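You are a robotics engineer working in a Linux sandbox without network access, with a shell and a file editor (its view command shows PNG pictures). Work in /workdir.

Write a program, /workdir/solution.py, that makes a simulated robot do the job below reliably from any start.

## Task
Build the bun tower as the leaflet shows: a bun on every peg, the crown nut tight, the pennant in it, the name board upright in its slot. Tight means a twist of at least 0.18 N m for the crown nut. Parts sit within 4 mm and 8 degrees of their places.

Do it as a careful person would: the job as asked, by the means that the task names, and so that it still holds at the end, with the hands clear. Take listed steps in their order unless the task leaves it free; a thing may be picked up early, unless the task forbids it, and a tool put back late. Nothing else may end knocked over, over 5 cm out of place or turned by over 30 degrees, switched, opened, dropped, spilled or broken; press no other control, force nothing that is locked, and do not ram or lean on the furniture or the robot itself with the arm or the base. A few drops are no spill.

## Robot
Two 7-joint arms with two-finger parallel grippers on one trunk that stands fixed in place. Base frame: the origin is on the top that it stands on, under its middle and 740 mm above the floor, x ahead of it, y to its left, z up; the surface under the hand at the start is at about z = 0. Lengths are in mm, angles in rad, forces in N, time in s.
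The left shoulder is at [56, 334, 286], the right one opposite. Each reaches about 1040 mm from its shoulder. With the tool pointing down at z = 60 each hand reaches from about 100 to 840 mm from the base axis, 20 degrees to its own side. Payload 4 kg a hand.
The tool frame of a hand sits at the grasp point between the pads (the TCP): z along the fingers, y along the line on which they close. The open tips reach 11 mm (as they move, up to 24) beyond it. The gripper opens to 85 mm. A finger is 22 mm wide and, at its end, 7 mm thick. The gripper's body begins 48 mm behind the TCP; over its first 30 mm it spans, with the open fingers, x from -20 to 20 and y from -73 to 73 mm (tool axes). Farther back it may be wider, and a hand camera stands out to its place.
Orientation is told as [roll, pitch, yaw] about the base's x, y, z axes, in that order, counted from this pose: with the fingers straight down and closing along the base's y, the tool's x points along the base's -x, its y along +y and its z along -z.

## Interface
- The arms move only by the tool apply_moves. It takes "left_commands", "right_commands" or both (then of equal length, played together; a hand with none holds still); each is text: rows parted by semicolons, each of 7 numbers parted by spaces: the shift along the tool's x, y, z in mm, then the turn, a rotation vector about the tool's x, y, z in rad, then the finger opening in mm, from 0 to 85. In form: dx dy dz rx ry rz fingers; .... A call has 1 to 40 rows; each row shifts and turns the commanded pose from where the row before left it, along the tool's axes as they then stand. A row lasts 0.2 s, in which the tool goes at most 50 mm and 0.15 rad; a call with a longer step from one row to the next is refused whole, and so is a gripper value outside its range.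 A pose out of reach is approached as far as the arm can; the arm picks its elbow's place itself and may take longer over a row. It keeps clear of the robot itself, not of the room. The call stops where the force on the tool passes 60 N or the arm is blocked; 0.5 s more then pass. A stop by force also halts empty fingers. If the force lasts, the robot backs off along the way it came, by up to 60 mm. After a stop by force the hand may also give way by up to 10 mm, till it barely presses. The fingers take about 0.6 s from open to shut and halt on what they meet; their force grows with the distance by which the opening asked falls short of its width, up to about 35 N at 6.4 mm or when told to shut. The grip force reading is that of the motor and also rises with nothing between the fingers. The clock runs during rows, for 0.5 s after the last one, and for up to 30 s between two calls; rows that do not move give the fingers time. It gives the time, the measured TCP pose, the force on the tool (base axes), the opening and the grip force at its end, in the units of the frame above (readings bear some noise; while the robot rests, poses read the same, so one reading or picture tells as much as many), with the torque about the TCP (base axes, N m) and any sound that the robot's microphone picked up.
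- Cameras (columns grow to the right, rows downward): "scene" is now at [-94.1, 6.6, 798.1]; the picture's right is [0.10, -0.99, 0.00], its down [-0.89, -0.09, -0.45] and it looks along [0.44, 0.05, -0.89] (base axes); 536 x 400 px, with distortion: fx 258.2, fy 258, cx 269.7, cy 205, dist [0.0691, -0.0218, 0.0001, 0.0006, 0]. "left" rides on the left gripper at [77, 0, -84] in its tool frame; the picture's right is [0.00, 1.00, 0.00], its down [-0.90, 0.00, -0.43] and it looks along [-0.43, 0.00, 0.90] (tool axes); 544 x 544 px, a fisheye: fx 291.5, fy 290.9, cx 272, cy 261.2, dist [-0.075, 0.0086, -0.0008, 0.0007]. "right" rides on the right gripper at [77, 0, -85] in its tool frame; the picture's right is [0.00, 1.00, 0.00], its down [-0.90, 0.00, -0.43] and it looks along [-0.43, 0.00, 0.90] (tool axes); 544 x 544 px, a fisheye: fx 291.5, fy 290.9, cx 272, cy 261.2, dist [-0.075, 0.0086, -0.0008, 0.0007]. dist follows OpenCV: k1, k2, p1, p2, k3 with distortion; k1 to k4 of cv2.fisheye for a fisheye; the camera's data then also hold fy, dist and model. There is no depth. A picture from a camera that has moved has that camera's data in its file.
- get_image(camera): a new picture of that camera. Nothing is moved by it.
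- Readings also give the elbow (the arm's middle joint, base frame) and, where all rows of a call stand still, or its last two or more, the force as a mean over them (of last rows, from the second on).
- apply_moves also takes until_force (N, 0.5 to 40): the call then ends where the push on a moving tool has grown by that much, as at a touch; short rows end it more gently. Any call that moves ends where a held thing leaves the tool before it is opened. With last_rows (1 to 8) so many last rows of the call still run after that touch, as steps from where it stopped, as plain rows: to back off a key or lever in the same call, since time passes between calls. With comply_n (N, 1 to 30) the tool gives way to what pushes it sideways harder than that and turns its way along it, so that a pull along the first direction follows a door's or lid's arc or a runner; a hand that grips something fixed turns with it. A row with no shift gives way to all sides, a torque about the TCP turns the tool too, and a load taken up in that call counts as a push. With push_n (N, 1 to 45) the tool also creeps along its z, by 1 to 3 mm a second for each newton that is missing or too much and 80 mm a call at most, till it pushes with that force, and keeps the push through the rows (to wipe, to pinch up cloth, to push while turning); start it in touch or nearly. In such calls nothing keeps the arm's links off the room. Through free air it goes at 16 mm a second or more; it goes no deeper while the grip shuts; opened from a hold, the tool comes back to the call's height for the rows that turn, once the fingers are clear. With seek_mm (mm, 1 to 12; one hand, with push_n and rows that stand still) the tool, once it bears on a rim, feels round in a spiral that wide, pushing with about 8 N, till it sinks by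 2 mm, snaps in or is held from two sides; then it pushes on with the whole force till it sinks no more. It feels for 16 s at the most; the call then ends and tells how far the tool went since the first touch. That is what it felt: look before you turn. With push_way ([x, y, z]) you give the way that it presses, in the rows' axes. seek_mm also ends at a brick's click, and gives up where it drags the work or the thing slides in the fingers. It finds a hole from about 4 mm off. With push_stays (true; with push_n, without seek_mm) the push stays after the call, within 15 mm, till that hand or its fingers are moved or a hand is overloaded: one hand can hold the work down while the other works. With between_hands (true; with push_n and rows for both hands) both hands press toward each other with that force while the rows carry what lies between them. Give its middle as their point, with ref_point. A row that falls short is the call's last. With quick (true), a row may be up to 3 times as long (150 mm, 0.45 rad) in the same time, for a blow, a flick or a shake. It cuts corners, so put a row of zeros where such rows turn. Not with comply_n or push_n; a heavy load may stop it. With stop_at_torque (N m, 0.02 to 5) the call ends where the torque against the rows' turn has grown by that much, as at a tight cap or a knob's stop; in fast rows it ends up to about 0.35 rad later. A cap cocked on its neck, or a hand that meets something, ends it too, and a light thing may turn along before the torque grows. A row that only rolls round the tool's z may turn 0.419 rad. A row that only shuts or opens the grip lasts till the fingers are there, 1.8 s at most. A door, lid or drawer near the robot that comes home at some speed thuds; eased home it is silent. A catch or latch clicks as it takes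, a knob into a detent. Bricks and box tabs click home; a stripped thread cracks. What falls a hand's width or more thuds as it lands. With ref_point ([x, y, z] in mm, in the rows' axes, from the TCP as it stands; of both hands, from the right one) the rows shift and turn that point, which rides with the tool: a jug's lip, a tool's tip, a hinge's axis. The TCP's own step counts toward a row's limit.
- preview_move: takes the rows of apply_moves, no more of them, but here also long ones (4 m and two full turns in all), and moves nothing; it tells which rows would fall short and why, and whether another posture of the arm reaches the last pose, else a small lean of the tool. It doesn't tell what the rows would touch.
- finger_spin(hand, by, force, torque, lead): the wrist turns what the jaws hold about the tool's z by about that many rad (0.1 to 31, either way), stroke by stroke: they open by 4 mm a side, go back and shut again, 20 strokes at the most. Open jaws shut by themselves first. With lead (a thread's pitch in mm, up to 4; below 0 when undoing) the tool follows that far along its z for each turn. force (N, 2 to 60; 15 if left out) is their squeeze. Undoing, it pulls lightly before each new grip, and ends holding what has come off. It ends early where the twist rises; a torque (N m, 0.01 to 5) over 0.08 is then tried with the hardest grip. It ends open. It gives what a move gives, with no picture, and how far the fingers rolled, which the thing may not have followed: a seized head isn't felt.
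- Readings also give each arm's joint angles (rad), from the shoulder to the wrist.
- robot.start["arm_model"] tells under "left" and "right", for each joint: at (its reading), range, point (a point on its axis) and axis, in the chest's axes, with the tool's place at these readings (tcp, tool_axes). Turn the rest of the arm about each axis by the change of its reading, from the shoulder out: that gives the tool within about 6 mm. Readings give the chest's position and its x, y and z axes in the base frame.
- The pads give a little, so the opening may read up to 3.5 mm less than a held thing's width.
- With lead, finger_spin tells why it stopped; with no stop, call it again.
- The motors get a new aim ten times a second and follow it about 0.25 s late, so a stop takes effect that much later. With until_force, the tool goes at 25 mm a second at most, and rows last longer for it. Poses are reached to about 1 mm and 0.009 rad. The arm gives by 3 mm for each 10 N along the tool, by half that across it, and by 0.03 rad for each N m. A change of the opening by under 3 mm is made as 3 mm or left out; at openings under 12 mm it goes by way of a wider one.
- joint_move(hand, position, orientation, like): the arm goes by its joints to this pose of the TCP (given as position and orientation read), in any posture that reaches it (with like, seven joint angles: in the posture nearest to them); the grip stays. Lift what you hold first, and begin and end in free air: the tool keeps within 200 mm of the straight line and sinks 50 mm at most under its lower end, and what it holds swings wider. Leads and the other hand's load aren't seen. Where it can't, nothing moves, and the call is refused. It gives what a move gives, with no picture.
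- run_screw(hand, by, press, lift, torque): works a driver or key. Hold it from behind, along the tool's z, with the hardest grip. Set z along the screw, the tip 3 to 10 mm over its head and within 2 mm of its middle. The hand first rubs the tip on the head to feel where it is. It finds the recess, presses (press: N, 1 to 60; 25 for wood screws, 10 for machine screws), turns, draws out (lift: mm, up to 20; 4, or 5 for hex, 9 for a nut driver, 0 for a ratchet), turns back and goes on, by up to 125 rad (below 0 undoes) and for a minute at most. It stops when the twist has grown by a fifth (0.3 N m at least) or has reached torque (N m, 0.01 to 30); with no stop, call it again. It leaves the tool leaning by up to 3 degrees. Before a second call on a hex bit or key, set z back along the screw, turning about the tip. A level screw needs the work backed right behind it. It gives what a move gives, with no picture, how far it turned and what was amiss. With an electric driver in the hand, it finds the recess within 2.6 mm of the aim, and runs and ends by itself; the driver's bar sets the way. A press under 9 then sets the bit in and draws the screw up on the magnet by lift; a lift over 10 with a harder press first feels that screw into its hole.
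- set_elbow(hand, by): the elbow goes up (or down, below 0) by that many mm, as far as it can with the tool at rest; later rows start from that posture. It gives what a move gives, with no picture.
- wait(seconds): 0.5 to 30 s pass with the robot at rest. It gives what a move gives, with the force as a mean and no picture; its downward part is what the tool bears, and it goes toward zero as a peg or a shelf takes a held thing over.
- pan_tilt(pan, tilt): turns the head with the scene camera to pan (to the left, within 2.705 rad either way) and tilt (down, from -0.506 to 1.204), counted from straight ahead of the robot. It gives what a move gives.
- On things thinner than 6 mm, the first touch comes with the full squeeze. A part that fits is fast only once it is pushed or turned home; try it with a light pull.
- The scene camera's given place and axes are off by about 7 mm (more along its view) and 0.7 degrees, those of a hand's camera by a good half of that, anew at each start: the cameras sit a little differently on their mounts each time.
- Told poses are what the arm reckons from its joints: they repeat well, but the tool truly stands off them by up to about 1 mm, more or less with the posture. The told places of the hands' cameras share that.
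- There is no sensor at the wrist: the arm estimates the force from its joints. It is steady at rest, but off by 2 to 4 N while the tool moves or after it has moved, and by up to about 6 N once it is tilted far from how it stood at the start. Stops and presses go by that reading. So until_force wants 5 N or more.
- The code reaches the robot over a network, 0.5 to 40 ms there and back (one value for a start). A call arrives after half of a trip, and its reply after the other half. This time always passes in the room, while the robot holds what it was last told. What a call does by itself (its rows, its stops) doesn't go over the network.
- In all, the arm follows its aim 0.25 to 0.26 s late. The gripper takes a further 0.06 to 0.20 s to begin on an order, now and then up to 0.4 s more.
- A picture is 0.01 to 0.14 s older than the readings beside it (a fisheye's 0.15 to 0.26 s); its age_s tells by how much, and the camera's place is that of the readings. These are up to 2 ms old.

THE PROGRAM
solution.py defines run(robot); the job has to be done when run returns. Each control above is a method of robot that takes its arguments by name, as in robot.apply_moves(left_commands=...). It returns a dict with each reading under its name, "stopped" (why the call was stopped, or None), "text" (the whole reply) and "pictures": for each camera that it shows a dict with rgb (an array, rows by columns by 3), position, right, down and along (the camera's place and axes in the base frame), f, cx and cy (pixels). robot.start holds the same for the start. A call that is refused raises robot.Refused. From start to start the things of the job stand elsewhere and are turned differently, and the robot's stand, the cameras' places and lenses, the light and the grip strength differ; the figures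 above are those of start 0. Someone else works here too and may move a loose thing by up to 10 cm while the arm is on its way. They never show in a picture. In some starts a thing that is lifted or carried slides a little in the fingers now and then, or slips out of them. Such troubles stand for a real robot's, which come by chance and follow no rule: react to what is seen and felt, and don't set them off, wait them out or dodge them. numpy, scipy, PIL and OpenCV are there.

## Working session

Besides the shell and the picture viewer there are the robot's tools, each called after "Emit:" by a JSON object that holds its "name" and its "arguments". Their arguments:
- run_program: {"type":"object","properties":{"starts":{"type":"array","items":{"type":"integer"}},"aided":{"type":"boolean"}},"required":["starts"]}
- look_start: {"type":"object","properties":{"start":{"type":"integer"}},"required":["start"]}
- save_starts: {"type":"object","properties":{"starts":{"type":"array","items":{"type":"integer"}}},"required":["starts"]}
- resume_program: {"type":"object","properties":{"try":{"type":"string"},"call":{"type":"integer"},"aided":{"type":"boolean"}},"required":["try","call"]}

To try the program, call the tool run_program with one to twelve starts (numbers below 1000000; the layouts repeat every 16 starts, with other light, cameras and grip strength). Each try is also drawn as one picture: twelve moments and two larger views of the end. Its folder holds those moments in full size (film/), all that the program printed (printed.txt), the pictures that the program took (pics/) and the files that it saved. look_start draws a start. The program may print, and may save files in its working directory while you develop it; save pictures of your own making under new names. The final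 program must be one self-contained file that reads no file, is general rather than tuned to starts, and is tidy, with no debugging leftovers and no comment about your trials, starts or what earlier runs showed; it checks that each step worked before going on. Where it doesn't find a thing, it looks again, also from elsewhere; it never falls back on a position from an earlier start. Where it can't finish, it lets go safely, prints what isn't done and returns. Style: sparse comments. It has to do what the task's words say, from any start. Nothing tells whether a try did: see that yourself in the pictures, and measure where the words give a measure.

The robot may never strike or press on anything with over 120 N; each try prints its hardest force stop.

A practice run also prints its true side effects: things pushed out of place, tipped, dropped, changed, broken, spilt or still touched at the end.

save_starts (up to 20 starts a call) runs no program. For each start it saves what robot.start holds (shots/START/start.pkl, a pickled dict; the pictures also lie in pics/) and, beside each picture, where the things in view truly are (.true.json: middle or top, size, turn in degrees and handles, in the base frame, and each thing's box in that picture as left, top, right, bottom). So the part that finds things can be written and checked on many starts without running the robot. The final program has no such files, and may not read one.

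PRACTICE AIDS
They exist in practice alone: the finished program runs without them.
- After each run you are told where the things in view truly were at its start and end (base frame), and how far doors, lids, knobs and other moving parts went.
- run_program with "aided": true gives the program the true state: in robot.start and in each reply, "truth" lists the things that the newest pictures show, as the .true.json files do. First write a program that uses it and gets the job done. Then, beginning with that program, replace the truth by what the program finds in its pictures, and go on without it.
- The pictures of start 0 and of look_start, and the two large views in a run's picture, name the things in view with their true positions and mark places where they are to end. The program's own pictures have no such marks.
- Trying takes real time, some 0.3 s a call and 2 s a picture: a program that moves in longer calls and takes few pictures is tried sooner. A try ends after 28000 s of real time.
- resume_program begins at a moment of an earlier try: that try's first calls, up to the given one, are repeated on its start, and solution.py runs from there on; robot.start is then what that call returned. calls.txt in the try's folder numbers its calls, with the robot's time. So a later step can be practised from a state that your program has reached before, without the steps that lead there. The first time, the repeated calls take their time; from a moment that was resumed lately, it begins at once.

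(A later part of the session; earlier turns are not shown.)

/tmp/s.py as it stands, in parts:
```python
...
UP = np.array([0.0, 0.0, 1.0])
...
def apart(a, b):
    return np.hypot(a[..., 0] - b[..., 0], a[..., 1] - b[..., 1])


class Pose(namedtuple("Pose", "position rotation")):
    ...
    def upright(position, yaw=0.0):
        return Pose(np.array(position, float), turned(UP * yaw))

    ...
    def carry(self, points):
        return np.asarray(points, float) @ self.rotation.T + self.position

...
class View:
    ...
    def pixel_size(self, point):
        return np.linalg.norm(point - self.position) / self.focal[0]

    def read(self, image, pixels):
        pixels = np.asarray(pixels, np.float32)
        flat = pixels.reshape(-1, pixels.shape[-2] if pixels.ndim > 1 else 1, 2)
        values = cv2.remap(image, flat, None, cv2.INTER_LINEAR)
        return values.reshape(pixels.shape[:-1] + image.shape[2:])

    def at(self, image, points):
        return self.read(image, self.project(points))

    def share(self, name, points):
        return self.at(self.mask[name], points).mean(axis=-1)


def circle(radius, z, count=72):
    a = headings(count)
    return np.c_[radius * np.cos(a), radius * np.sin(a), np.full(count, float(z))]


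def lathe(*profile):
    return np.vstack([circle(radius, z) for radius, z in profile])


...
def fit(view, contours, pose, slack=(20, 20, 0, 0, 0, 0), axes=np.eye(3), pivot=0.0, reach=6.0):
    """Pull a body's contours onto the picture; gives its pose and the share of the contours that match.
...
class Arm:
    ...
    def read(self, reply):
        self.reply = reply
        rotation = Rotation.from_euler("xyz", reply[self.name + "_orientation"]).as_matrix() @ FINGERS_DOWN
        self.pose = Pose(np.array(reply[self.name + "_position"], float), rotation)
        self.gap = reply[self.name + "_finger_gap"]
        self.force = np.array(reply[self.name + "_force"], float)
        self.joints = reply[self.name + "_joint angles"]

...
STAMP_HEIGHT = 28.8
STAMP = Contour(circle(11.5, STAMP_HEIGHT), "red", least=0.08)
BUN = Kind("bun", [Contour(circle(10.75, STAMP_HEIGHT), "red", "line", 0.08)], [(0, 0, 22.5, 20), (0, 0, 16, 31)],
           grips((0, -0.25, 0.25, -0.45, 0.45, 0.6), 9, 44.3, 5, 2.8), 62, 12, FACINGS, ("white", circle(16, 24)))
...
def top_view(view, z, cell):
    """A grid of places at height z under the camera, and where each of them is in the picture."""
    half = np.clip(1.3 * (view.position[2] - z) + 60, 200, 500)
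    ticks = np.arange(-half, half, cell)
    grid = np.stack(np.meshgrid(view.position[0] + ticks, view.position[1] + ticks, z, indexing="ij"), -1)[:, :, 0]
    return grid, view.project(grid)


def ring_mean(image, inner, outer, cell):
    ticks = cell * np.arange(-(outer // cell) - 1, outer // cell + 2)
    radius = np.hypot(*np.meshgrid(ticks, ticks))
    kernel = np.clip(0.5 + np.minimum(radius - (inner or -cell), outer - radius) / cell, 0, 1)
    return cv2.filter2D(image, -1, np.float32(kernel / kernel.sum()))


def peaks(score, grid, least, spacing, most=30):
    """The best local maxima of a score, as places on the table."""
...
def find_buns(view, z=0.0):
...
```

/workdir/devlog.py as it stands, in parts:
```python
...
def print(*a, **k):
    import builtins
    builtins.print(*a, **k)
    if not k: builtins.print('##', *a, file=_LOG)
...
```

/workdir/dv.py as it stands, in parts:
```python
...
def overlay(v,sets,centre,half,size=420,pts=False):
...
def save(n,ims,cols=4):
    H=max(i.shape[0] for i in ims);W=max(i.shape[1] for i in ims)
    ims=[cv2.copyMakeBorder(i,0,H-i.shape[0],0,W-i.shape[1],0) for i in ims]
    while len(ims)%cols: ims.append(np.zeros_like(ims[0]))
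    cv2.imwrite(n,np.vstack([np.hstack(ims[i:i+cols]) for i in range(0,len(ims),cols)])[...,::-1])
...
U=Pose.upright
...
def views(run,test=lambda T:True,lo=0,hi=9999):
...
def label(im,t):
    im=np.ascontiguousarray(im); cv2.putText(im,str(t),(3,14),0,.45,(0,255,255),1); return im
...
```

```bash
cd /workdir; cat src/p3_parts.py src/p4_find.py
```

```text
# A part's own frame has its origin in the middle of its underside and z up.
# body: upright cylinders (x, y, radius, top). entry: how far it slides onto its seat.
# turns: how many headings are alike, of the FACINGS that are tried. patch: a colour and points that show it.
# sides: from how many facings it can be gripped. part, lie: for a fallen part, its usual kind and how that lies.
FACINGS = 24
Kind = namedtuple("Kind", "name contours body grips opening entry turns patch sides part lie",
                  defaults=(FACINGS, None, Pose.upright((0, 0, 0))))
# The pads meet the part at `height`, `depth` from their ends, and stay above `floor`.
Grip = namedtuple("Grip", "lean height width depth floor")
Deck = namedtuple("Deck", "kind colour radius seat face pegs circle first")
Seat = namedtuple("Seat", "kind deck pose peg", defaults=(None,))


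def grips(leans, *shape):
    return [Grip(lean, *shape) for lean in leans]


def peg_places(count, radius):
    return circle(radius, 0, count)


def disc_body(radius, face, sleeve, count, pegs):
    return [(0, 0, radius, face), (0, 0, 11, sleeve)] + [(x, y, 3, face + 12) for x, y, _ in peg_places(count, pegs)]


STAMP_HEIGHT = 28.8
STAMP = Contour(circle(11.5, STAMP_HEIGHT), "red", least=0.08)
BUN = Kind("bun", [Contour(circle(10.75, STAMP_HEIGHT), "red", "line", 0.08)], [(0, 0, 22.5, 20), (0, 0, 16, 31)],
           grips((0, -0.25, 0.25, -0.45, 0.45, 0.6), 9, 44.3, 5, 2.8), 62, 12, FACINGS, ("white", circle(16, 24)))
BASE = Kind("base", [Contour(lathe((92, 0), (92, 23), (91, 24)), "red")],
            disc_body(93, 24, 70, 5, 64.5) + [(0, 0, 4, 184)] + [(-105, y, 10, 20) for y in range(-32, 33, 16)],
            [], 0, 0, 1, ("red", circle(86, 24)))
WIDE = Kind("wide tier", [Contour(lathe((76, 0), (76, 6)), "gold")], disc_body(76, 6, 52, 4, 52),
            grips((0.45, -0.45, 0.6), 39, 22, 12, 15), 48, 114, 4, ("gold", circle(66, 6)))
SMALL = Kind("small tier", [Contour(lathe((64, 0), (64, 6)), "green")], disc_body(64, 6, 52, 3, 40),
             grips((0, 0.25, -0.25, 0.45, -0.45), 39, 22, 12, 15), 48, 62, 3, ("green", circle(55, 6)))
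NUT_TOP = [Contour(circle(5, 32), "dark"), Contour(lathe((9, 20), (9, 32)), "shine", keep=lambda p: p[:, 2] > 31.9)]
NUT = Kind("crown nut", NUT_TOP + [Contour(lathe((13.6, 0), (13.6, 12)), "gold", keep=lambda p: p[:, 2] < 0.1)],
           [(0, 0, 14.5, 32)], grips((0,), 8, 26.8, 5, 3) + grips((0.3, -0.3, 0.5, 0.65), 25, 18, 7, 16),
           50, 4, FACINGS, ("gold", circle(8, 22)))
FLAG = np.array([(2.8, 0, 26), (2.8, 0, 54), (46, 0, 40)])
CLOTH = np.array([(8, 0, 34), (8, 0, 40), (8, 0, 46), (16, 0, 36), (16, 0, 44), (24, 0, 40), (32, 0, 40)])
KNOB = lathe((3, 55), (6.5, 59), (6.5, 68), (4.3, 72))
PENNANT = Kind("pennant", [Contour(FLAG, "pink", least=0.2), Contour(KNOB, "gold")],
               [(0, 0, 7, 72), (18, 0, 6, 49), (38, 0, 8, 44)], grips((0, 0.25, -0.25), 63.5, 12.9, 8, 55),
               36, 18, 1, ("pink", CLOTH))
SLAB = box((-2.3, 2.3), (-35, 35), (0, 44))
BOARD_EDGE = Contour(SLAB, "slate", least=0.2, keep=lambda p: p[:, 2] > 16)
BOARD = Kind("name board", [Contour(box([-2.3], (-33.5, 33.5), (12.7, 42)), "light", "line", 0.05),
                            Contour(SLAB, "slate", least=0.2, keep=lambda p: p[:, 2] > 43.9)],
             [(0, y, 8, 44) for y in range(-27, 28, 18)], grips((0.2, 0.1, 0.35, 0, 0.5), 34, 70, 9, 19),
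             85, 12, 2, ("olive", box([-2], np.linspace(-22, 22, 15), np.linspace(24, 37, 5))), 2)
SLOT = [Contour(box((-8, 8), (-39.3, 39.3), (0, 20)), "red", keep=lambda p: p[:, 0] < 7),
        Contour(box((-3.3, 1.8), (-35.2, 35.2), [20]), "dark", least=0.15)]
SLOT_PLACE = Pose.upright((-105, 0, 0))

DECKS = [Deck(BASE, "red", 92, 0, 24, 5, 64.5, 0), Deck(WIDE, "gold", 76, 70, 6, 4, 52, np.pi / 4),
         Deck(SMALL, "green", 64, 122, 6, 3, 40, 0)]
TIERS = {deck.kind.name: deck for deck in DECKS[1:]}
NUT_TIGHT, THREAD, PITCH, TWIST = 174.0, 7.5, 1.25, 0.3
PENNANT_IN_RACK, BOARD_IN_RACK = 7.0, 8.0


def fallen(part, contours, patch, tilt, middle, width, leans, sides=2, spin=0.0):
    """A part on its side or head, its top toward x, as a kind whose origin lies under the place to grip it."""
    rotation = turned((0, tilt, 0)) @ turned(UP * spin)
    hull = np.vstack([contour.points for contour in contours])
    lie = Pose(-middle * rotation[:, 2] * (1, 1, 0) - UP * min(hull @ rotation[2]), rotation)
    centre, radius = cv2.minEnclosingCircle(np.float32(lie.carry(hull)[:, :2]))
    opening = min(part.opening, width + (20 if part.turns > 2 else 15))
    return Kind(part.name, [contour._replace(points=lie.carry(contour.points)) for contour in contours],
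                [(*centre, radius, lie.carry(hull)[:, 2].max())], grips(leans, lie.carry(middle * UP)[2], width, 7, 0.6),
                opening, 0, 1, (patch[0], lie.carry(patch[1])), sides, part, lie)


DOME = Contour(lathe((20.3, 0), (22.8, 6), (22.1, 13), (18.7, 21), (15, 25.5), (10.7, 28.8), (4, 31)), "blue", least=0.06)
COLLAR = Contour(lathe((13.8, 0), (13.8, 13)), "shine")
NUT_SIDES = [COLLAR._replace(keep=lambda p: p[:, 0] < -11.1),
             Contour(lathe((9, 18), (9, 32)), "shine", keep=lambda p: p[:, 0] > -5.9)]
POLE = Contour(lathe((2.5, 0), (2.5, 26)), "gold", least=0.06)
BOARD_FACE = [BOARD.contours[0], Contour(SLAB, "slate", least=0.2)]
FALLEN = [
    fallen(BUN, [DOME, Contour(circle(4.2, 1.5), "dark")], ("white", circle(13, 0)), np.pi, 7, 44.3,
           (-1.25, 0, -0.4, 0.4, -0.8), FACINGS),
    fallen(BUN, [DOME], ("white", circle(11, 14)), 2.04, 8, 44.3, (-1.2, -0.8, -0.4, 0, 0.3)),
    fallen(NUT, NUT_SIDES, ("brass", lathe((6, 6), (3, 24))), np.pi / 2, 24, 18, (-1.1, -0.75, 0.4, 0, -0.4)),
    fallen(NUT, [COLLAR, Contour(circle(5, 0), "dark")], ("brass", circle(9, 4)), np.pi, 6, 26.8, (-1.25, 0, -0.4), FACINGS),
    fallen(BOARD, BOARD_FACE, ("slate", box([-2], range(-28, 29, 8), (8, 22, 36))), np.pi / 2, 33, 70,
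           (-1.1, -0.9, -0.75, 0, -0.4)),
    *(fallen(PENNANT, [*PENNANT.contours, POLE], PENNANT.patch, 1.505, 63.5, 12.9, (-1.1, -0.9, -0.7, 0, -0.4), spin=spin)
      for spin in (-1.47, 1.47)),
    *(fallen(tier, [*tier.contours, Contour(circle(4.8, 52), "dark")], tier.patch, tilt, 39, 22, (0, 0.3, -0.3), FACINGS)
      for tier in (WIDE, SMALL) for tilt in (0.13, 0.3))]


def leaflet():
    """The seats in the order of building, in the frame of the base, whose x points away from the slot."""
    for level, deck in enumerate(DECKS):
        pose = Pose.upright(UP * deck.seat, deck.first)
        if level:
            yield Seat(deck.kind, level - 1, pose)
        for peg, place in enumerate(peg_places(deck.pegs, deck.circle)):
            yield Seat(BUN, level, pose @ Pose.upright(place + UP * deck.face), peg)
    yield Seat(NUT, 2, Pose.upright(UP * (NUT_TIGHT + THREAD)))
    yield Seat(PENNANT, 2, Pose.upright(UP * (NUT_TIGHT + 14), -np.pi / 2))
    yield Seat(BOARD, 0, SLOT_PLACE.raised(8))


Sighting = namedtuple("Sighting", "kind pose score")
SLIDE_AND_TURN = (8, 8, 0, 0, 0, 0.15)


def top_view(view, z, cell):
    """A grid of places at height z under the camera, and where each of them is in the picture."""
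    half = np.clip(1.3 * (view.position[2] - z) + 60, 200, 500)
    ticks = np.arange(-half, half, cell)
    grid = np.stack(np.meshgrid(view.position[0] + ticks, view.position[1] + ticks, z, indexing="ij"), -1)[:, :, 0]
    return grid, view.project(grid)


def ring_mean(image, inner, outer, cell):
    ticks = cell * np.arange(-(outer // cell) - 1, outer // cell + 2)
    radius = np.hypot(*np.meshgrid(ticks, ticks))
    kernel = np.clip(0.5 + np.minimum(radius - (inner or -cell), outer - radius) / cell, 0, 1)
    return cv2.filter2D(image, -1, np.float32(kernel / kernel.sum()))


def peaks(score, grid, least, spacing, most=30):
    """The best local maxima of a score, as places on the table."""
    size = 2 * int(spacing / (grid[1, 0, 0] - grid[0, 0, 0])) + 1
    found = (score > least) & (score == ndimage.maximum_filter(score, size))
    places = []
    for place in grid[found][np.argsort(-score[found])][:300] * (1, 1, 0):
        if len(places) < most and all(apart(place, other) > spacing for other in places):
            places.append(place)
    return places


def blobs(view, colour, z, inside, outside, least, cell, most=30):
    grid, pixels = top_view(view, z, cell)
    image = view.read(view.mask[colour], pixels)
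    score = ring_mean(image, *inside, cell) - ring_mean(image, *outside, cell)
    return peaks(score, grid, least, inside[1] + 8, most)


def best_match(view, probes, place, spread=0, cell=3, yaws=np.linspace(-np.pi, np.pi, 48, endpoint=False)):
    """The upright pose near a place at which probes (colour, weight, points) score highest."""
    ticks = np.arange(-spread, spread + 1, cell)
    places = place + box(ticks, ticks, [0])
    rotations = Rotation.from_rotvec(np.outer(yaws, UP)).as_matrix()
    score = sum(weight * view.share(colour, places[:, None, None] + points @ rotations.transpose(0, 2, 1))
                for colour, weight, points in probes)
    which, yaw = np.unravel_index(np.argmax(score), score.shape)
    return Pose(places[which], rotations[yaw]), score.max()


def find_buns(view, z=0.0):
    grid, pixels = top_view(view, z + STAMP_HEIGHT, 1.5)
    red, white = view.read(view.field["red"], pixels), view.read(view.mask["white"], pixels)
    score = (ring_mean(red, 0, 11.5, 1.5) - ring_mean(red, 13, 16, 1.5)) * (ring_mean(white, 13, 17, 1.5) > 0.55)
    for place in (peak + UP * z for peak in peaks(score, grid, 0.06, 20, 60)):
        dough, around = (view.at(view.field["white"], ring + place) for ring in (circle(15, 25), circle(34, 12)))
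        if (view.share("white", circle(17, 22) + place) > 0.65 and np.mean(around > np.median(dough) - 0.08) < 0.25
                and 0.02 < view.share("red", lathe((3, 30), (7, 30), (10.7, 29)) + place) < 0.8):
            contours = BUN.contours if view.pixel_size(place) < 0.9 else [STAMP]
            pose, share = fit(view, contours, Pose.upright(place), (3, 3, 0, 0, 0, 0), reach=2)
            if share > 0.5:
                yield Sighting(BUN, pose, share)


def peg_turn(view, deck, pose, span, taken=()):
    """The turn, of up to `span`, that lays a deck's bare pegs on those in the picture; None if they don't show."""
    turns = np.arange(-span, span, 0.006)
    angles = turns[:, None] + [2 * np.pi * peg / deck.pegs for peg in range(deck.pegs) if peg not in taken]
    feet = deck.circle * np.stack([np.cos(angles), np.sin(angles), 0 * angles], -1)
    middle = pose.carry(feet[:, :, None] + np.outer(deck.face + np.array([2.5, 6, 9.5]), UP))
    aside = unit(np.cross(middle - view.position, pose.rotation[:, 2]))
    left, *peg, right = (view.at(view.colour, middle + aside * by) for by in (-5.5, -2, 0, 2, 5.5))

    def unlike(a, b):
        return np.linalg.norm(a - b, axis=-1) / (np.linalg.norm(a + b, axis=-1) + 0.3)

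    ridge = np.mean([np.minimum(unlike(part, left), unlike(part, right)) for part in peg], axis=0)
    flanks = [view.at(view.mask[deck.colour], middle + aside * by) for by in (-6, 6)]
    likely = np.minimum(*flanks) * (1 - view.at(view.mask["white"], middle))
    score = (likely * np.clip(ridge - 0.7 * unlike(left, right), 0, 0.15)).mean(axis=2).sum(axis=1)
    score = ndimage.gaussian_filter1d(score, 3)
    top = np.clip(score - 0.6 * score.max(), 0, None) * (abs(turns - turns[np.argmax(score)]) < 5 / deck.circle)
    return np.average(turns, weights=top) if score.max() > 0.025 else None


def deck_turn(view, deck, pose, taken):
    """How far a deck is turned from a pose, by its bare pegs and by the buns on the others."""
    turns = [peg_turn(view, deck, pose, 0.2, taken)] if len(taken) < deck.pegs else []
    for place in peg_places(deck.pegs, deck.circle)[taken]:
        bun, share = fit(view, BUN.contours, pose @ Pose.upright(place + UP * deck.face), (5, 5, 0, 0, 0, 0), reach=5)
        seen = pose.inverse().carry(bun.position)
        if share > 0.55 and abs(np.hypot(*seen[:2]) - deck.circle) < 2.5:
            turns.append(wrap(bearing(seen) - bearing(place)))
    return np.median([turn for turn in turns if turn is not None] or [0.0])


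def find_discs(view, deck, lift=0.0, least=0.4):
    rims = (15, deck.radius - 6), (deck.radius + 12, deck.radius + 26)
    for place in blobs(view, deck.colour, lift + deck.face, *rims, least, 4, 2):
        pose, share = fit(view, deck.kind.contours, Pose.upright(place + UP * lift), reach=12)
        if share > least + 0.05:
            yield pose, share


def find_tier(view, deck):
    for pose, share in find_discs(view, deck):
        turn = peg_turn(view, deck, pose, np.pi / deck.pegs + 0.1)
        if turn is not None:
            yield Sighting(deck.kind, pose.spun(turn), share)


def face_slot(view, place):
    """The base at a place, turned so that its slot lies where the picture has it, and how well that matches."""
    probes = [("red", 1, box((-110, -100), np.linspace(-36, 36, 9), [19])),
              ("red", -1, box((-110, -100), (-58, -50, 50, 58), [10])), ("red", -1, box([-128], (-30, 0, 30), [0]))]
    return best_match(view, probes, place, yaws=np.linspace(-np.pi, np.pi, 180))


def find_base(view):
    for pose, share in find_discs(view, DECKS[0]):
        pose, score = face_slot(view, pose.position)
        turn = peg_turn(view, DECKS[0], pose, 0.15)
        if turn is not None and score > 0.45:
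            yield Sighting(BASE, pose.spun(turn), share * score)


def find_nuts(view):
    foot, around, rim, bore = circle(11, 4, 16), circle(18, 0, 16), circle(7, 32, 12), circle(2, 32, 6)
    probes = [("brass", 1, foot), ("brass", -1, around), ("bright", 1, rim), ("bright", -1, bore), ("wood", -0.5, rim)]
    for place in blobs(view, "brass", 14, (0, 11), (25, 35), 0.35, 2, 6):
        pose, _ = best_match(view, probes, place, 12, 1, [0])
        pose, share = fit(view, NUT.contours, pose, (3, 3, 0, 0, 0, 0), reach=2.5)
        hollow = view.share("bright", pose.carry(bore)) < 0.7 * view.share("bright", pose.carry(rim))
        alone = view.share("wood", pose.carry(circle(26, 0))) > 0.35 and view.share("brass", pose.carry(around)) < 0.4
        warm = view.share("brass", pose.carry(foot)) > 0.35 and view.at(view.field["red"], pose.carry(foot)).mean() > -0.06
        if share > 0.66 and hollow and alone and warm:
            yield Sighting(NUT, pose, share)


def find_pennants(view):
    probes = [("pink", 1, CLOTH), ("brass", 1, circle(3, 65, 6)), ("brass", -0.5, circle(13, 65, 8))]
    for place in blobs(view, "pink", PENNANT_IN_RACK + 40, (0, 10), (35, 45), 0.08, 2, 2):
        pose, score = best_match(view, probes, place + UP * PENNANT_IN_RACK, 27)
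        if score > 1.0:
            pose, share = fit(view, PENNANT.contours, pose, SLIDE_AND_TURN, reach=4)
            if share > 0.4:
                yield Sighting(PENNANT, pose, share)


def find_boards(view, z):
    along, up = np.linspace(-31, 31, 7), (24, 32, 40)
    face, lettering = box([-2], along, up + (43,)), BOARD.patch[1]
    sides = [box([0], [-38.5], up), box([0], [38.5], up), box([3], along, [47])]
    probes = [("slate", 3, face), ("olive", 1, lettering[::4])] + [("slate", -1, side) for side in sides]
    for place in blobs(view, "olive", 33, (0, 12), (48, 60), 0.2, 2.5, 12):
        facing_away = bearing(place - view.position) + np.linspace(-1.2, 1.2, 27)
        pose, _ = best_match(view, probes, place + UP * z, 18, 2, facing_away)
        pose, share = fit(view, [BOARD_EDGE], pose, SLIDE_AND_TURN, reach=4)
        contrast = sorted(view.share("slate", pose.carry(face)) - view.share("slate", pose.carry(side)) for side in sides)
        face_on = unit(pose.position + 30 * UP - view.position) @ pose.rotation[:, 0] > 0.3
        lettered = view.share("olive", pose.carry(lettering)) > 0.4 and view.share("gold", pose.carry(lettering)) > 0.1
        if share > 0.65 and face_on and lettered and contrast[0] > 0.15 and contrast[1] > 0.35:
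            yield Sighting(BOARD, pose, share)


def rough_match(view, kind, pose):
    """How well a kind's outline stands out of the picture, at the best of a few shifts from a pose."""
    ticks = np.linspace(-0.3, 0.3, 7) * min(kind.body[0][2], 42)
    shifts, strengths = box(ticks, ticks, [0]), []
    for contour in (contour for contour in kind.contours if contour.kind == "step"):
        points, normals = outline(view, contour.points, pose)
        if len(points):
            pixels = view.project(pose.carry(points) + shifts[:, None])
            step = normals * 2.5 / view.pixel_size(pose.position)
            inside, outside = (view.read(view.field[contour.field], pixels + side * step) for side in (-1, 1))
            strengths.append(np.clip((inside - outside) / (3 * contour.least), -1, 1).mean(axis=1))
    strength = np.mean(strengths, axis=0)
    return Sighting(kind, pose.shifted(shifts[np.argmax(strength)]), strength.max())


def fit_fallen(view, kind, pose):
    """A fallen part near a pose; it is taken to rest on something only where lying flat fits worse."""
    flat, flat_share = fit(view, kind.contours, pose, (6, 6, 0, 0, 0, 0.2), reach=2 + kind.body[0][2] / 7)
    tipped, share = fit(view, kind.contours, flat, (3, 3, 0, 0.1, 0.1, 0.1), pivot=kind.grips[0].height, reach=4)
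    pose = tipped if share > flat_share + 0.1 else flat
    shares = [fit(view, [contour], pose, (0.2, 0.2, 0, 0, 0, 0), reach=1)[1] for contour in kind.contours]
    return Sighting(kind, pose, np.mean(shares + [0.5] * (len(shares) < 2)))


def find_fallen(view, part, z, plausible):
    kinds = [kind for kind in FALLEN if kind.part is part]
    (colour, patch), radius = kinds[0].patch, kinds[0].body[0][2]
    inside, outside = (0, np.linalg.norm(patch.std(axis=0))), (radius + 12, radius + 20)
    for place in blobs(view, colour.replace("white", "blue"), z + patch[:, 2].mean(), inside, outside, 0.15, 2):
        from_above = apart(place, view.position) < 2 * (view.position[2] - z) - 180
        if from_above and view.pixel_size(place) < 1.4 and plausible(place + UP * z):
            tries = []
            for kind in kinds:
                centred = Pose.upright(kind.patch[1].mean(axis=0) * (-1, -1, 0))
                rough = [rough_match(view, kind, Pose.upright(place + UP * z, yaw) @ centred) for yaw in headings(24)]
                tries += [fit_fallen(view, kind, start.pose) for start in sorted(rough, key=lambda s: -s.score)[:3]]
            best = max(tries, key=lambda sighting: sighting.score)
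            if best.score > 0.62:
                yield best


def sits_at(view, kind, pose):
    """Whether a part's outline shows where it would if the part stood at a pose."""
    play = 0.1 * (kind is PENNANT)
    seen, share = fit(view, kind.contours, pose, (3, 3, 0, play, play, play), reach=4)
    note("sits", seen.position - pose.position, round(share, 2))
    return share > 0.5 and apart(seen.position, pose.position) < 3


def sightings(view, board_in_rack):
    return itertools.chain(find_buns(view), find_base(view), find_tier(view, DECKS[1]), find_tier(view, DECKS[2]),
                           find_nuts(view), find_pennants(view), find_boards(view, BOARD_IN_RACK * board_in_rack))


def mount_error(marks):
    """How a hand's camera really sits, from the rays along which it saw things that stayed put."""
    which, place, axes, ray, z, blur = map(np.array, zip(*marks))
    which = np.unique(which, return_inverse=True)[1]

    def misses(mount):
        origin = place + axes @ mount[:3]
        way = np.einsum("nij,nj->ni", axes, ray @ turned(mount[3:] / 1000).T)
        seen = (origin + way * ((z - origin[:, 2]) / way[:, 2])[:, None])[:, :2]
        mean = np.stack([np.bincount(which, c / blur ** 2) / np.bincount(which, blur ** -2) for c in seen.T], 1)
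        return np.r_[((seen - mean[which]) / blur[:, None]).ravel(), mount / (5, 5, 10, 8, 8, 8)]

    rough = least_squares(misses, np.zeros(6), loss="soft_l1", f_scale=3).x
    return least_squares(misses, rough, loss="cauchy", f_scale=2).x
```

```bash
cd /workdir; cat src/p6_plan.py; cat t63.py; cat dv.py; ls keep runs | tail -60
```

```text
Pick = namedtuple("Pick", "effort thing arm grip facing")
HOVER, LOOK_UNDER, LIFT = 70.0, 55.0, 60.0
RELAY = 12.0  # the effort of setting a part down on the way and taking it anew


def grasp(part, grip, facing):
    """The tool's pose for a grip on a part."""
    rotation, tip = tool_axes(facing, grip.lean), finger_tip(grip.width)
    offset = part.rotation[:, 2] * grip.height - rotation[:, 2] * (tip - grip.depth)
    corner = offset[2] - tip * np.cos(grip.lean) - 11 * abs(np.sin(grip.lean))
    return Pose(part.position + offset + UP * max(grip.floor - corner, 0), rotation)


def stance(kind, hold):
    """A held part brought as nearly upright as the hand can lean: the table under it, in the tool's frame, and its tilt."""
    lean = np.arctan2(-hold.rotation[0, 2], -hold.rotation[2, 2])
    tool = Pose(np.zeros(3), tool_axes(0, np.clip(lean, -1.25, 1.12)))
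    part = tool @ hold
    floor = min(part.position[2] - kind.body[0][2] * np.sin(part.tilt), lowest(HAND_BODY, tool) - 5)
    return tool.inverse() @ Pose.upright((*part.position[:2], floor), part.yaw), part.tilt


def most_tilt(kind):
    """Let go with less tilt than this, a part comes to stand on its foot."""
    return 0.85 if kind.turns > 2 else 0.04 * (kind is BOARD)


def goes_straight_in(kind, pose):
    """Whether a part, taken as it is, sits in the fingers exactly enough to be seated."""
    return not kind.part or kind.part.turns < 3 and pose.tilt < 0.12


def part_shape(kind):
    """Small spheres that fill a part's outline."""
    grid = box(*2 * [range(-84, 85, 14)], (4, 18, 32, 46))
    return np.c_[grid, np.full(len(grid), 6)][distance_to(grid, np.array(kind.body, float)) < 2]


class Planner:
    def __init__(self, table, arms):
        self.table, self.arms, self.failures = table, arms, []

    def effort(self, arm, shape, poses, **options):
        """How awkward it is to go through the poses; infinite if they cannot be used."""
        spare = min(arm.spare_reach(pose) for pose in poses)
        usable = spare > 0 and lowest(shape, poses[0]) > 0
        room = self.table.clearance(shape, poses, **options).min() if usable else 0
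        if room < 1:
            return np.inf
        turn = abs(arm.polar(poses[0])[2])
        failed = sum(who is arm and np.linalg.norm(where.position - poses[0].position) < 130
                     and angle_between(where, poses[0]) < 0.5 for who, where in self.failures)
        crowding = max(1 - apart(backed(poses[0], 250).position, arm.shoulder * (1, -1, 1)) / 190, 0)
        strain = 0.15 * turn + 5 * max(turn - 2.5, 0) + max(1 - spare / 50, 0) ** 2
        return 12 / (room + 2) + strain + 10 * crowding + 4 * np.log1p(failed)

    def picking(self, arm, thing, tool):
        wrist = backed(tool, WRIST).position
        if wrist[2] < 230 and apart(wrist, self.table.base.position) < 150:  # no room for the forearm
            return np.inf
        poses = [tool, backed(tool, HOVER / 2), backed(tool, HOVER), tool.raised(LIFT)]
        return self.effort(arm, hand_shape(thing.kind.opening), poses, ignore=thing, floor=thing.pose.position[2])

    def seating(self, arm, seat, tool):
        kind = seat.kind
        if tool.rotation[2, 2] > (-0.98 if kind is NUT else -0.6) or kind is NUT and abs(arm.polar(tool)[2]) > 1.6:
            return np.inf
        poses = [tool, backed(tool, HOVER / 2), backed(tool, HOVER), tool.raised(kind.entry / 2),
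                 tool.raised(kind.entry + LOOK_UNDER)]
        return self.effort(arm, hand_shape(kind.opening), poses, floor=self.table.place_of(seat).position[2])

    def righting(self, arm, thing, tool, seat):
        """The effort of going on from a grip on a fallen part."""
        kind, hold = seat.kind, tool.inverse() @ thing.pose @ thing.kind.lie
        _, tilt = stance(kind, hold)
        standing_up = 6 * tilt if tilt < most_tilt(kind) else np.inf
        if not goes_straight_in(thing.kind, thing.pose):
            return standing_up
        tools = (self.table.place_of(seat).spun(turn) @ hold.inverse() for turn in headings(kind.turns))
        return min(standing_up + RELAY / 2, *(self.seating(arm, seat, tool) for tool in tools))

    def pick(self, thing, seat):
        """The easiest way to take a thing so that it can be seated or righted; failing that, to take it at all."""
        kind, target = thing.kind, self.table.place_of(seat)
        facings, options = headings(kind.sides), []
        for arm, (rank, grip) in itertools.product(self.arms, enumerate(kind.grips)):
            if 0.3 * rank > min((option.effort for option in options), default=np.inf) - 1.5:
                continue
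            tools = [grasp(thing.pose, grip, thing.pose.yaw + facing) for facing in facings]
            picks = np.array([self.picking(arm, thing, tool) for tool in tools])
            if picks.min() < np.inf and not kind.part:
                seats = [self.seating(arm, seat, grasp(target, grip, target.yaw + facing)) for facing in facings]
                seats = np.tile(np.reshape(seats, (kind.turns, -1)).min(axis=0), kind.turns)
            for k in np.flatnonzero(picks < np.inf):
                onward = self.righting(arm, thing, tools[k], seat) if kind.part else seats[k]
                effort = picks[k] + min(onward, np.inf if kind is PENNANT else RELAY) + 0.3 * rank
                options.append(Pick(effort, thing, arm, grip, thing.pose.yaw + facings[k]))
        return min((option for option in options if option.effort < np.inf), key=lambda o: o.effort, default=None)

    def turn_to_seat(self, load, seat):
        """Which of its equal headings a held part is best seated in; None if it has to be set down first."""
        tools = {turn: load.tool_for(self.table.place_of(seat), turn) for turn in headings(seat.kind.turns)}
        efforts = {turn: self.seating(load.arm, seat, tool) for turn, tool in tools.items()}
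        best = min(efforts, key=efforts.get)
        return best if efforts[best] < RELAY and goes_straight_in(load.taken_as, load.origin) else None

    def spare_place(self, arm, kind, hold, seat):
        """A tool pose that sets a held part down on bare table, from where it can be taken on toward its seat."""
        spots, doubt = self.table.spots(max(np.hypot(x, y) + radius for x, y, radius, _ in kind.body) + 30)
        strain = sum(np.maximum(abs(apart(spots, other.shoulder) - 450) - 100, 0) for other in self.arms)
        options = []
        for spot in spots[np.argsort(strain + 0.4 * apart(spots, arm.pose.position) + 15 * doubt)][:300:3]:
            things = [Thing(kind, Pose.upright(spot, turn)) for turn in headings(12)]
            efforts = [self.picking(arm, thing, thing.pose @ hold.inverse()) for thing in things]
            for k in np.argsort(efforts)[:12 if kind.sides == 2 else 1]:
                if efforts[k] < np.inf:
                    onward = self.pick(things[k], seat)
                    options.append((efforts[k] + (onward.effort if onward else 3 * RELAY), things[k].pose @ hold.inverse()))
            if sum(effort < RELAY for effort, _ in options) > 8:
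                break
        return min(options, key=lambda option: option[0])[1] if options else None

    def viewpoint(self, arms, place, distance, facing):
        """An arm and a pose from which its camera looks at a place, from about the side `facing`."""
        options = []
        for arm, aside, lean, back in itertools.product(arms, (0, 0.5, -0.5), (0.3, 0, 0.55, -0.3), (0, 60)):
            pose = backed(Pose(place, tool_axes(facing + aside, lean)), distance + back)
            amiss = abs(aside) + 2 * abs(lean - 0.3) + back / 50
            options.append((self.effort(arm, hand_shape(85), [pose]) + amiss, arm, pose))
        effort, arm, pose = min(options, key=lambda option: option[0])
        return (arm, pose) if effort < 6 else None

    def route(self, arm, shape, goal, climb_late):
        """The lowest path to the goal that keeps well clear of everything, else the best one, and whether it is clear."""
        def fits(pose):
            points = pose.carry(shape[:, :3])
            room = np.minimum(self.table.to_wall(points) - 25, distance_to(points, TRUNK) - 10)
            return arm.spare_reach(pose) > -3 and all(room > shape[:, 3])

        routes = []
        least = max(arm.aim.position[2], goal.position[2])
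        tightest = min(self.table.clearance(shape, [arm.aim])[0], 0) - 3
        for height, straighten in itertools.product(np.arange(least, max(least + 1, 420), 25), (0, 1)):
            poses = arm.path(goal, height, straighten, fits)
            up, down = steps(arm.aim, poses[:1], 22), steps(poses[-1], [goal], 22)
            across, upright = (self.table.clearance(shape, part) for part in (steps(poses[0], poses, 14), up + down[:-1]))
            short = [max(0, *(-15 - arm.spare_reach(pose) for pose in part)) for part in (up, poses[1:] + down)]
            lack = sum(np.maximum(26 - across, 0) ** 2) / 50 + 3 * max(-min(upright), 0) + 0.3 * sum(short)
            routes.append((lack + 0.03 * height + 0.1 * straighten, poses, min(*across, *upright + 10) > tightest))
            if not lack:
                break
        _, poses, clear = min(routes, key=lambda route: route[0])
        poses = self.begun_low(arm, shape, poses) if climb_late else poses
        return steps(arm.aim, [poses[0], *poses, poses[-1], goal]), clear  # a halt at a corner keeps it from being cut

    def begun_low(self, arm, shape, poses):
        """A level path with its first stretch lowered as far as there is ample room: what is carried low lands softly."""
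        needed = np.clip(self.table.clearance(shape, poses) - 1, 25, 36)
        path, count = list(poses), len(poses)
        for z in np.arange(arm.aim.position[2] + 12, poses[0].position[2], 20)[::-1]:
            lower = [pose.raised(z - pose.position[2]) for pose in poses]
            roomy = (self.table.clearance(shape, lower) > needed) & [arm.spare_reach(pose) > 0 for pose in lower]
            count = np.clip(np.argmin([*roomy, False]) - 1, 0, count)
            path[:count] = lower[:count]
        return path


from dv import *
ims=[]; run='039_start122'
T=Table(); T.carve(V(f'/workdir/keep/{run}/pics/000_scene.png'))
for v in views(run,lambda T:T.position[2]>200,hi=56): T.carve(v)
T.base=U((376,-87,0),np.radians(8)); T.built=list(leaflet())[:13]; T.mislaid=BUN
for v in views(run,lo=282,hi=380):
    for s in itertools.chain(find_buns(v),T.strays(v)):
        if apart(s.pose.position,np.array([151,290]))>30 and apart(s.pose.position,T.base.position)>200:
            print(v.k,bool(s.kind.part),s.pose.position,round(s.score,2),v.pixel_size(s.pose.position).round(2)); ims.append(label(overlay(v,[(s.kind.contours[0].points,s.pose)],s.pose.position,80,250),v.k))
    if v.k in (302,379): ims.append(label(cv2.resize(v.rgb,(250,250),interpolation=3),v.k))
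save('v/a.png',ims[:12],6)
import glob,json,pickle,os
for f in sorted(glob.glob('/workdir/src/p[0-8]_*.py')): exec(compile(open(f).read(),f,'exec'),globals())
def pic(f):
    f=f[:-4] if f.endswith('.png') else f
    d=json.load(open(f+'.json')); d['rgb']=cv2.imread(f+'.png')[...,::-1].copy(); return d
_T={}
def V(f,mount=np.zeros(6)):
    import re; f0=re.sub(r'\d+_(left|right|scene)(\.png)?$',r'000_\1',f)
    if f0 not in _T: _T[f0]=View(pic(f0)).tint
    d=pic(f); v=View(d,np.array(mount,float),_T[f0]); v.rgb=d['rgb']; return v
M0=np.array([6.38,3.58,4.28,-6.65,0.82,1.71]); MOLD=np.array([6.19,2.71,4.37,-6.25,-0.06,0.91])
def overlay(v,sets,centre,half,size=420,pts=False):
    c=v.project(centre); r=max(half/v.pixel_size(centre),8); s=size/(2*r)
    A=np.array([[-s,0,size/2+s*c[0]],[0,-s,size/2+s*c[1]]])
    im=cv2.warpAffine(v.rgb,A,(size,size),flags=cv2.INTER_CUBIC)
    for P,pose in sets:
        if pts: q=P
        else: q=outline(v,P,pose)[0]
        for u in v.project(pose.carry(q)):
            u=A@[*u,1]
            if np.all(abs(u)<1e4): cv2.circle(im,(int(round(u[0])),int(round(u[1]))),1 if pts else 0,(0,255,255),-1)
    return im
def save(n,ims,cols=4):
    H=max(i.shape[0] for i in ims);W=max(i.shape[1] for i in ims)
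    ims=[cv2.copyMakeBorder(i,0,H-i.shape[0],0,W-i.shape[1],0) for i in ims]
    while len(ims)%cols: ims.append(np.zeros_like(ims[0]))
    cv2.imwrite(n,np.vstack([np.hstack(ims[i:i+cols]) for i in range(0,len(ims),cols)])[...,::-1])
I=np.eye(3)
def unclick(v,centre,half,size,uv):
    c=v.project(centre); r=max(half/v.pixel_size(centre),8); s=size/(2*r)
    return c-(np.array(uv,float)-size/2)/s
def tri(obs):
    A=np.zeros((3,3));b=np.zeros(3)
    for v,u in obs:
        d=v.rays(u); M=I-np.outer(d,d); A+=M; b+=M@v.position
    p=np.linalg.solve(A,b)
    return p,[round(float(np.linalg.norm(np.cross(v.rays(u),p-v.position))),1) for v,u in obs]

U=Pose.upright
np.set_printoptions(precision=1,suppress=True,linewidth=200)
def truth(n):
    T={}
    for c in ('scene','left','right'):
        for t in json.load(open(f'/workdir/shots/{n%16}/pics/000_{c}.true.json'))['things']: T[tuple(t['centre'])]=t
    return list(T.values())
import re
def mounts(run):
    if not os.path.exists(f'/workdir/keep/{run}/log.txt'): return {a:np.zeros(6) for a in ('left','right')}
    L=open(f'/workdir/{"keep" if os.path.exists("/workdir/keep/"+run) else "runs"}/{run}/log.txt').read()
    return {a:np.array(re.findall(r'look %s \[([^\]]*)\]'%a[0],L)[-1].split(),float) for a in ('left','right')}
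def tool(v):
    p,ax=v.told; c=np.array([[0,1,0],[-.9028,0,-.4301],[-.4301,0,.9028]]).T
    R=ax@c.T; return Pose(p-R@np.array([77,0,-84.5]),R)
def views(run,test=lambda T:True,lo=0,hi=9999):
    M=mounts(run)
    for f in sorted(glob.glob(f'/workdir/{"keep" if os.path.exists("/workdir/keep/"+run) else "runs"}/{run}/pics/*t.png')):
        k=int(f.split('/')[-1].split('_')[0])
        if not lo<=k<=hi: continue
        d=json.load(open(f[:-4]+'.json')); ax=np.array([d[q] for q in ('right','down','along')]).T
        class W: told=(np.array(d['position']),ax)
        T=tool(W)
        if test(T):
            v=V(f,M[f[:-4].split('_')[-1]]); v.k=k; v.T=T; yield v
def note(*a): pass
def label(im,t):
    im=np.ascontiguousarray(im); cv2.putText(im,str(t),(3,14),0,.45,(0,255,255),1); return im
def installs(run):
    """(kind name, peg, planned place, view at the hover, base after, final tool position) per install"""
    L=open(f'/workdir/{"keep" if os.path.exists("/workdir/keep/"+run) else "runs"}/{run}/log.txt').read().split('\n'); lo=0
    vec=lambda l,i=0: np.array(re.findall(r'\[([^\]]*)\]',l)[i].split(),float)
    for i,l in enumerate(L):
        if l.startswith('install'):
            j=next((j for j in range(i,min(i+8,len(L))) if L[j].startswith('in hand')),None)
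            if j is None: continue
            at=vec(L[j-1])+vec(L[j-1],1)
            v=next(views(run,lambda T:np.linalg.norm(T.position-at)<7,lo=lo),None)
            t=next((x for x in L[j:j+3] if x.startswith('tower')),None)
            if v is None or t is None: continue
            lo=v.k+1
            m=re.match(r'install (.*) (\S+) \[',l)
            yield m[1],m[2],vec(l),v,U(vec(t),np.radians(vec(t,1)[0])),np.radians(vec(t,1)[1:])
def _rays(self, pixels):
    x = (np.asarray(pixels, float) - self.centre) / self.focal
    t = d = np.hypot(x[..., 0], x[..., 1]) + 1e-9
    for _ in range(10): t = d / np.polyval(self.poly, t * t)
    off = t if self.fisheye else np.arctan(t)
    return np.concatenate([x * (np.sin(off) / d)[..., None], np.cos(off)[..., None]], -1) @ self.axes.T
def _hit(self, pixels, z):
    rays = self.rays(pixels)
    return self.position + rays * ((z - self.position[2]) / np.minimum(rays[..., 2], -1e-3))[..., None]
View.rays=_rays; View.hit=_hit
def truth_at(run):
    T=[json.loads(l) for l in open(f'/workdir/keep/{run}/truth.jsonl')]
    return lambda v: next((e['truth'] for e in T if np.allclose(e['pos'],v.told[0],atol=.06)),[])
026_start53
027_start49
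027_start50
027_start52
027_start57
027_start63
027_start69
028_start0
029_start15
029_start17
029_start21
029_start28
030_start15
031_start19
031_start21
031_start24
031_start28
032_start54
032_start55
032_start58
032_start67
032_start79
032_start85
033_start15
033_start17
033_start19
033_start21
034_start101
034_start65
034_start70
034_start74
034_start83
034_start95
035_start54
035_start64
035_start66
035_start68
035_start71
035_start73
036_start54
036_start64
036_start73
037_start72
037_start75
037_start76
037_start77
037_start78
037_start99
038_start76
038_start80
038_start81
038_start82
038_start83
038_start84
039_start122
039_start123
039_start124
039_start125
039_start126
039_start127
```

```bash
cd /workdir; cat t61.py; echo ------; cat t62.py; echo -----; sed -n 95,170p src/p1_vision.py
```

```text
from dv import *
import sys
for run in sys.argv[1:]:
    print(run,end=': ')
    for v in views(run,lambda T:T.position[2]<100):
        n=[s for s in find_buns(v) if apart(s.pose.position,v.T.position)<50]
        print(v.k,v.T.position.round().astype(int).tolist(),'%.2f'%v.tint,len(n),end=' | ') if v.T.position[2]>60 else print('G',end=' | ')
    print()
------
from dv import *
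ims=[]
for run,k,p in [('039_start122',280,(151,290)),('039_start122',324,(151,290)),('039_start122',436,(151,290)),('039_start127',74,(164,-404)),('039_start127',96,(315,-310)),('039_start127',292,(5,-156))]:
    v=next(views(run,lo=k,hi=k)); P=np.array([*p,0.])
    best=max((fit(v,BUN.contours,U(P+d),(4,4,0,0,0,0),reach=4) for d in box((-5,0,5),(-5,0,5),[0])),key=lambda r:r[1])
    b3=fit(v,BUN.contours,best[0],(8,8,8,0,0,0),reach=3)
    place=best[0].position
    dough, around = (v.at(v.field["white"], ring + place) for ring in (circle(15, 25), circle(34, 12)))
    print(run,k,place,round(best[1],2),b3[0].position,round(b3[1],2),'white %.2f around %.2f red %.2f'%(v.share("white", circle(17, 22) + place),np.mean(around > np.median(dough) - 0.08),v.share("red", lathe((3, 30), (7, 30), (10.7, 29)) + place)), v.pixel_size(place).round(2))
    ims.append(label(cv2.resize(v.rgb,(260,260),interpolation=3),k)); ims.append(overlay(v,[(BUN.contours[0].points,best[0])],P+UP*20,45,260))
save('v/a.png',ims[::2]+ims[1::2],6)
-----
    steps = np.linspace(0, run[-1], int(np.clip(run[-1] / 2.5, 24, 200)), endpoint=False)

    def along(shift):
        return np.stack([np.interp((steps + shift) % run[-1], run, points[hull, k]) for k in range(3)], 1)

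    tangent = view.project(pose.carry(along(1.5))) - view.project(pose.carry(along(-1.5)))
    return along(0), unit(tangent[:, ::-1] * (1, -1))


# kind "step": the field is higher inside the silhouette than outside; "line": it peaks on it
Contour = namedtuple("Contour", "points field kind least keep", defaults=("step", 0.1, None))


def find_edges(view, contour, pose, reach):
    points, normals = outline(view, contour.points, pose)
    if contour.keep:
        kept = contour.keep(points)
        points, normals = points[kept], normals[kept]
    if not len(points):
        return points, normals, np.zeros((0, 2)), np.zeros(0, bool)
    pixels = view.project(pose.carry(points))
    offsets = np.arange(-reach - 4, reach + 4.1, 0.5)
    probes = pixels[:, None] + normals[:, None] * offsets[:, None]
    profile = view.read(view.field[contour.field], probes)
    if contour.kind == "step":
        strength = -6.4 * ndimage.gaussian_filter1d(profile, 1.6, axis=1, order=1)
        change = ndimage.gaussian_filter1d(view.read(view.colour, probes), 1.4, axis=1, order=1)
        sharp = np.linalg.norm(change, axis=2) * (strength > 0)
    else:
        sharp = ndimage.gaussian_filter1d(profile, 1.2, axis=1)
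        strength = sharp - np.maximum(np.roll(sharp, 5, axis=1), np.roll(sharp, -5, axis=1))
    if contour.kind == "step" and contour.field not in ("dark", "slate"):
        strength *= ndimage.minimum_filter1d(view.read(view.light, probes), 9, axis=1) > 0.13
    best = np.argmax((strength * np.exp(-0.5 * (offsets / (1.2 * reach)) ** 2))[:, 7:-7], axis=1) + 7
    rows = np.arange(len(best))
    good = strength[rows, best] > contour.least
    for _ in range(3):
        best += np.argmax([sharp[rows, best + k] for k in (-1, 0, 1)], axis=0) - 1
    before, peak, after = (sharp[rows, best + k] for k in (-1, 0, 1))
    shift = offsets[best] + 0.25 * np.clip((before - after) / np.minimum(before - 2 * peak + after, -1e-6), -1, 1)
    return points, normals, pixels + normals * shift[:, None], good


def fit(view, contours, pose, slack=(20, 20, 0, 0, 0, 0), axes=np.eye(3), pivot=0.0, reach=6.0):
    """Pull a body's contours onto the picture; gives its pose and the share of the contours that match.

    slack: how far the body may shift along the axes, and turn about them at its height `pivot`."""
    slack = np.array(slack, float)
    free = np.flatnonzero(slack)

    def placed(x):
        move = np.zeros(6)
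        move[free] = x[:-1] * slack[free]
        rotation = turned(axes @ move[3:]) @ pose.rotation
        return Pose(pose.position + axes @ move[:3] + pivot * (pose.rotation - rotation)[:, 2], rotation)

    x = np.zeros(len(free) + 1)
    first = max(reach / view.pixel_size(pose.position), 2.0)
    for span in (first, max(first / 2, 2.0), max(first / 4, 2.0), 2.0):
        found = [find_edges(view, contour, placed(x), span) for contour in contours]
        points, normals, edges, good = (np.concatenate(part) for part in zip(*found))
        if good.sum() < 6:
            return pose, 0.0

        def misses(x):
            blur = 0.15 * x[-1]
            return ((view.project(placed(x).carry(points)) - edges) * normals).sum(axis=1) + blur

        miss = misses(x)
        slope = np.stack([(misses(x + 1e-3 * step) - miss) * 1e3 for step in np.eye(len(x))], 1)
        step = np.zeros(len(x))
        for scale in np.geomspace(span, max(span / 5, 0.7), 8):
            weight = good / (1 + ((miss + slope @ step) / scale) ** 2) ** 2
            step = -np.linalg.solve(slope.T * weight @ slope + np.eye(len(x)), slope.T * weight @ miss + x)
        x = x + step
    return placed(x), float(np.mean(good & (abs(misses(x)) < 1.0)))
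```

```bash
cd /workdir; cat > t64.py <<'E'
from dv import *
import sys
for run in sys.argv[1:]:
    out=[]; n=0
    for v in views(run,lambda T:60<T.position[2]<92):
        lean=np.arccos(-v.T.rotation[2,2])
        p=(v.T.position+v.T.rotation[:,2]*(v.T.position[2]-9)/-v.T.rotation[2,2])*(1,1,0)
        found=[s for s in find_buns(v) if apart(s.pose.position,p)<14]
        if found: n+=1; continue
        pose,sh=fit(v,BUN.contours,U(p),(4,4,0,0,0,0),reach=4)
        p2,sh2=fit(v,[STAMP],U(p),(4,4,0,0,0,0),reach=4)
        w=v.share('white',pose.carry(BUN.patch[1]))
        if w>0.2 or sh>0.25: out.append('%d:%.1f s%.2f/%.2f w%.2f d%.1f'%(v.k,lean,sh,sh2,w,apart(pose.position,p2.position)))
    print(run,n,' | '.join(out[:14]),len(out))
E
timeout 550 python3 t64.py 039_start122 039_start127 039_start123 039_start126 038_start80 038_start81 037_start72 037_start75
```

```text
039_start122 1 280:0.4 s0.46/0.71 w0.96 d0.7 | 294:0.5 s0.47/0.62 w0.95 d0.8 | 302:0.4 s0.00/0.00 w0.89 d0.0 | 313:0.5 s0.47/0.65 w0.98 d0.7 | 324:0.5 s0.50/0.59 w0.97 d0.8 | 390:0.5 s0.47/0.62 w0.96 d0.8 | 425:0.4 s0.50/0.62 w0.98 d0.8 7
039_start127 3 74:0.6 s0.48/0.55 w0.88 d1.2 | 94:0.6 s0.48/0.64 w0.86 d1.2 | 96:0.5 s0.50/0.64 w0.94 d0.8 | 276:0.5 s0.47/0.61 w0.83 d0.9 | 292:0.5 s0.44/0.62 w0.85 d0.8 | 308:0.4 s0.44/0.61 w0.86 d0.8 | 326:0.4 s0.44/0.61 w0.85 d0.7 | 342:0.4 s0.44/0.62 w0.84 d0.8 | 362:0.4 s0.18/0.19 w0.69 d2.1 | 382:0.4 s0.15/0.64 w0.74 d5.2 | 399:0.4 s0.44/0.62 w0.83 d0.8 | 415:0.4 s0.50/0.62 w0.85 d0.8 | 447:0.5 s0.50/0.64 w0.83 d0.8 | 463:0.5 s0.44/0.61 w0.85 d0.8 17
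039_start123 1  0
039_start126 0  0
038_start80 1  0
038_start81 1  0
037_start72 0  0
037_start75 0  0/workdir/t64.py:6: RuntimeWarning: invalid value encountered in arccos
  lean=np.arccos(-v.T.rotation[2,2])
```

```bash
cd /workdir; cat > t65.py <<'E'
from dv import *
import sys
def fb(view, z=0.0):
    grid, pixels = top_view(view, z + STAMP_HEIGHT, 1.5)
    red, white = view.read(view.field["red"], pixels), view.read(view.mask["white"], pixels)
    score = (ring_mean(red, 0, 11.5, 1.5) - ring_mean(red, 13, 16, 1.5)) * (ring_mean(white, 13, 17, 1.5) > 0.55)
    for place in (peak + UP * z for peak in peaks(score, grid, 0.06, 20, 60)):
        dough, around = (view.at(view.field["white"], ring + place) for ring in (circle(15, 25), circle(34, 12)))
        if (view.share("white", circle(17, 22) + place) > 0.65 and np.mean(around > np.median(dough) - 0.08) < 0.25
                and 0.02 < view.share("red", lathe((3, 30), (7, 30), (10.7, 29)) + place) < 0.8):
            close=view.pixel_size(place) < 0.9
            pose, share = fit(view, BUN.contours if close else [STAMP], Pose.upright(place), (3, 3, 0, 0, 0, 0), reach=2)
            yield pose,share,close,float(np.median(view.at(view.light,circle(15,25)+place)))
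ims=[];dark=[]
for run in sys.argv[1:]:
    n=0;L=[]
    for v in views(run,lambda T:T.position[2]>60):
        for pose,sh,close,l in fb(v):
            if sh>0.5: n+=1; L.append(l); dark.append((l,label(overlay(v,[(STAMP.points,pose)],pose.position+20*UP,45,130),'%s %d %.2f'%(run[9:],v.k,l))))
            if close and 0.35<sh<=0.5: ims.append(label(overlay(v,[(STAMP.points,pose)],pose.position+20*UP,45,130),'%s %d %.2f'%(run[9:],v.k,sh)))
    dark=sorted(dark,key=lambda d:d[0])[:20]
    print(run,n,len(ims),np.percentile(L,[0,1,5,50]).round(2).tolist())
save('v/a.png',ims[:50]+[d[1] for d in dark],10)
E
timeout 570 python3 t65.py 039_start122 039_start127 039_start123 039_start126 038_start80 038_start81 037_start72 037_start75
```

```text
039_start122 155 25 [0.72, 1.0, 1.31, 1.45]
039_start127 151 57 [0.83, 0.85, 0.96, 1.43]
039_start123 191 74 [0.76, 0.91, 1.33, 1.54]
039_start126 141 88 [1.07, 1.13, 1.3, 1.5]
038_start80 164 102 [1.1, 1.18, 1.31, 1.5]
038_start81 148 108 [0.65, 0.69, 1.19, 1.5]
037_start72 191 115 [1.09, 1.26, 1.36, 1.49]
037_start75 163 132 [0.75, 0.9, 1.33, 1.52]
```

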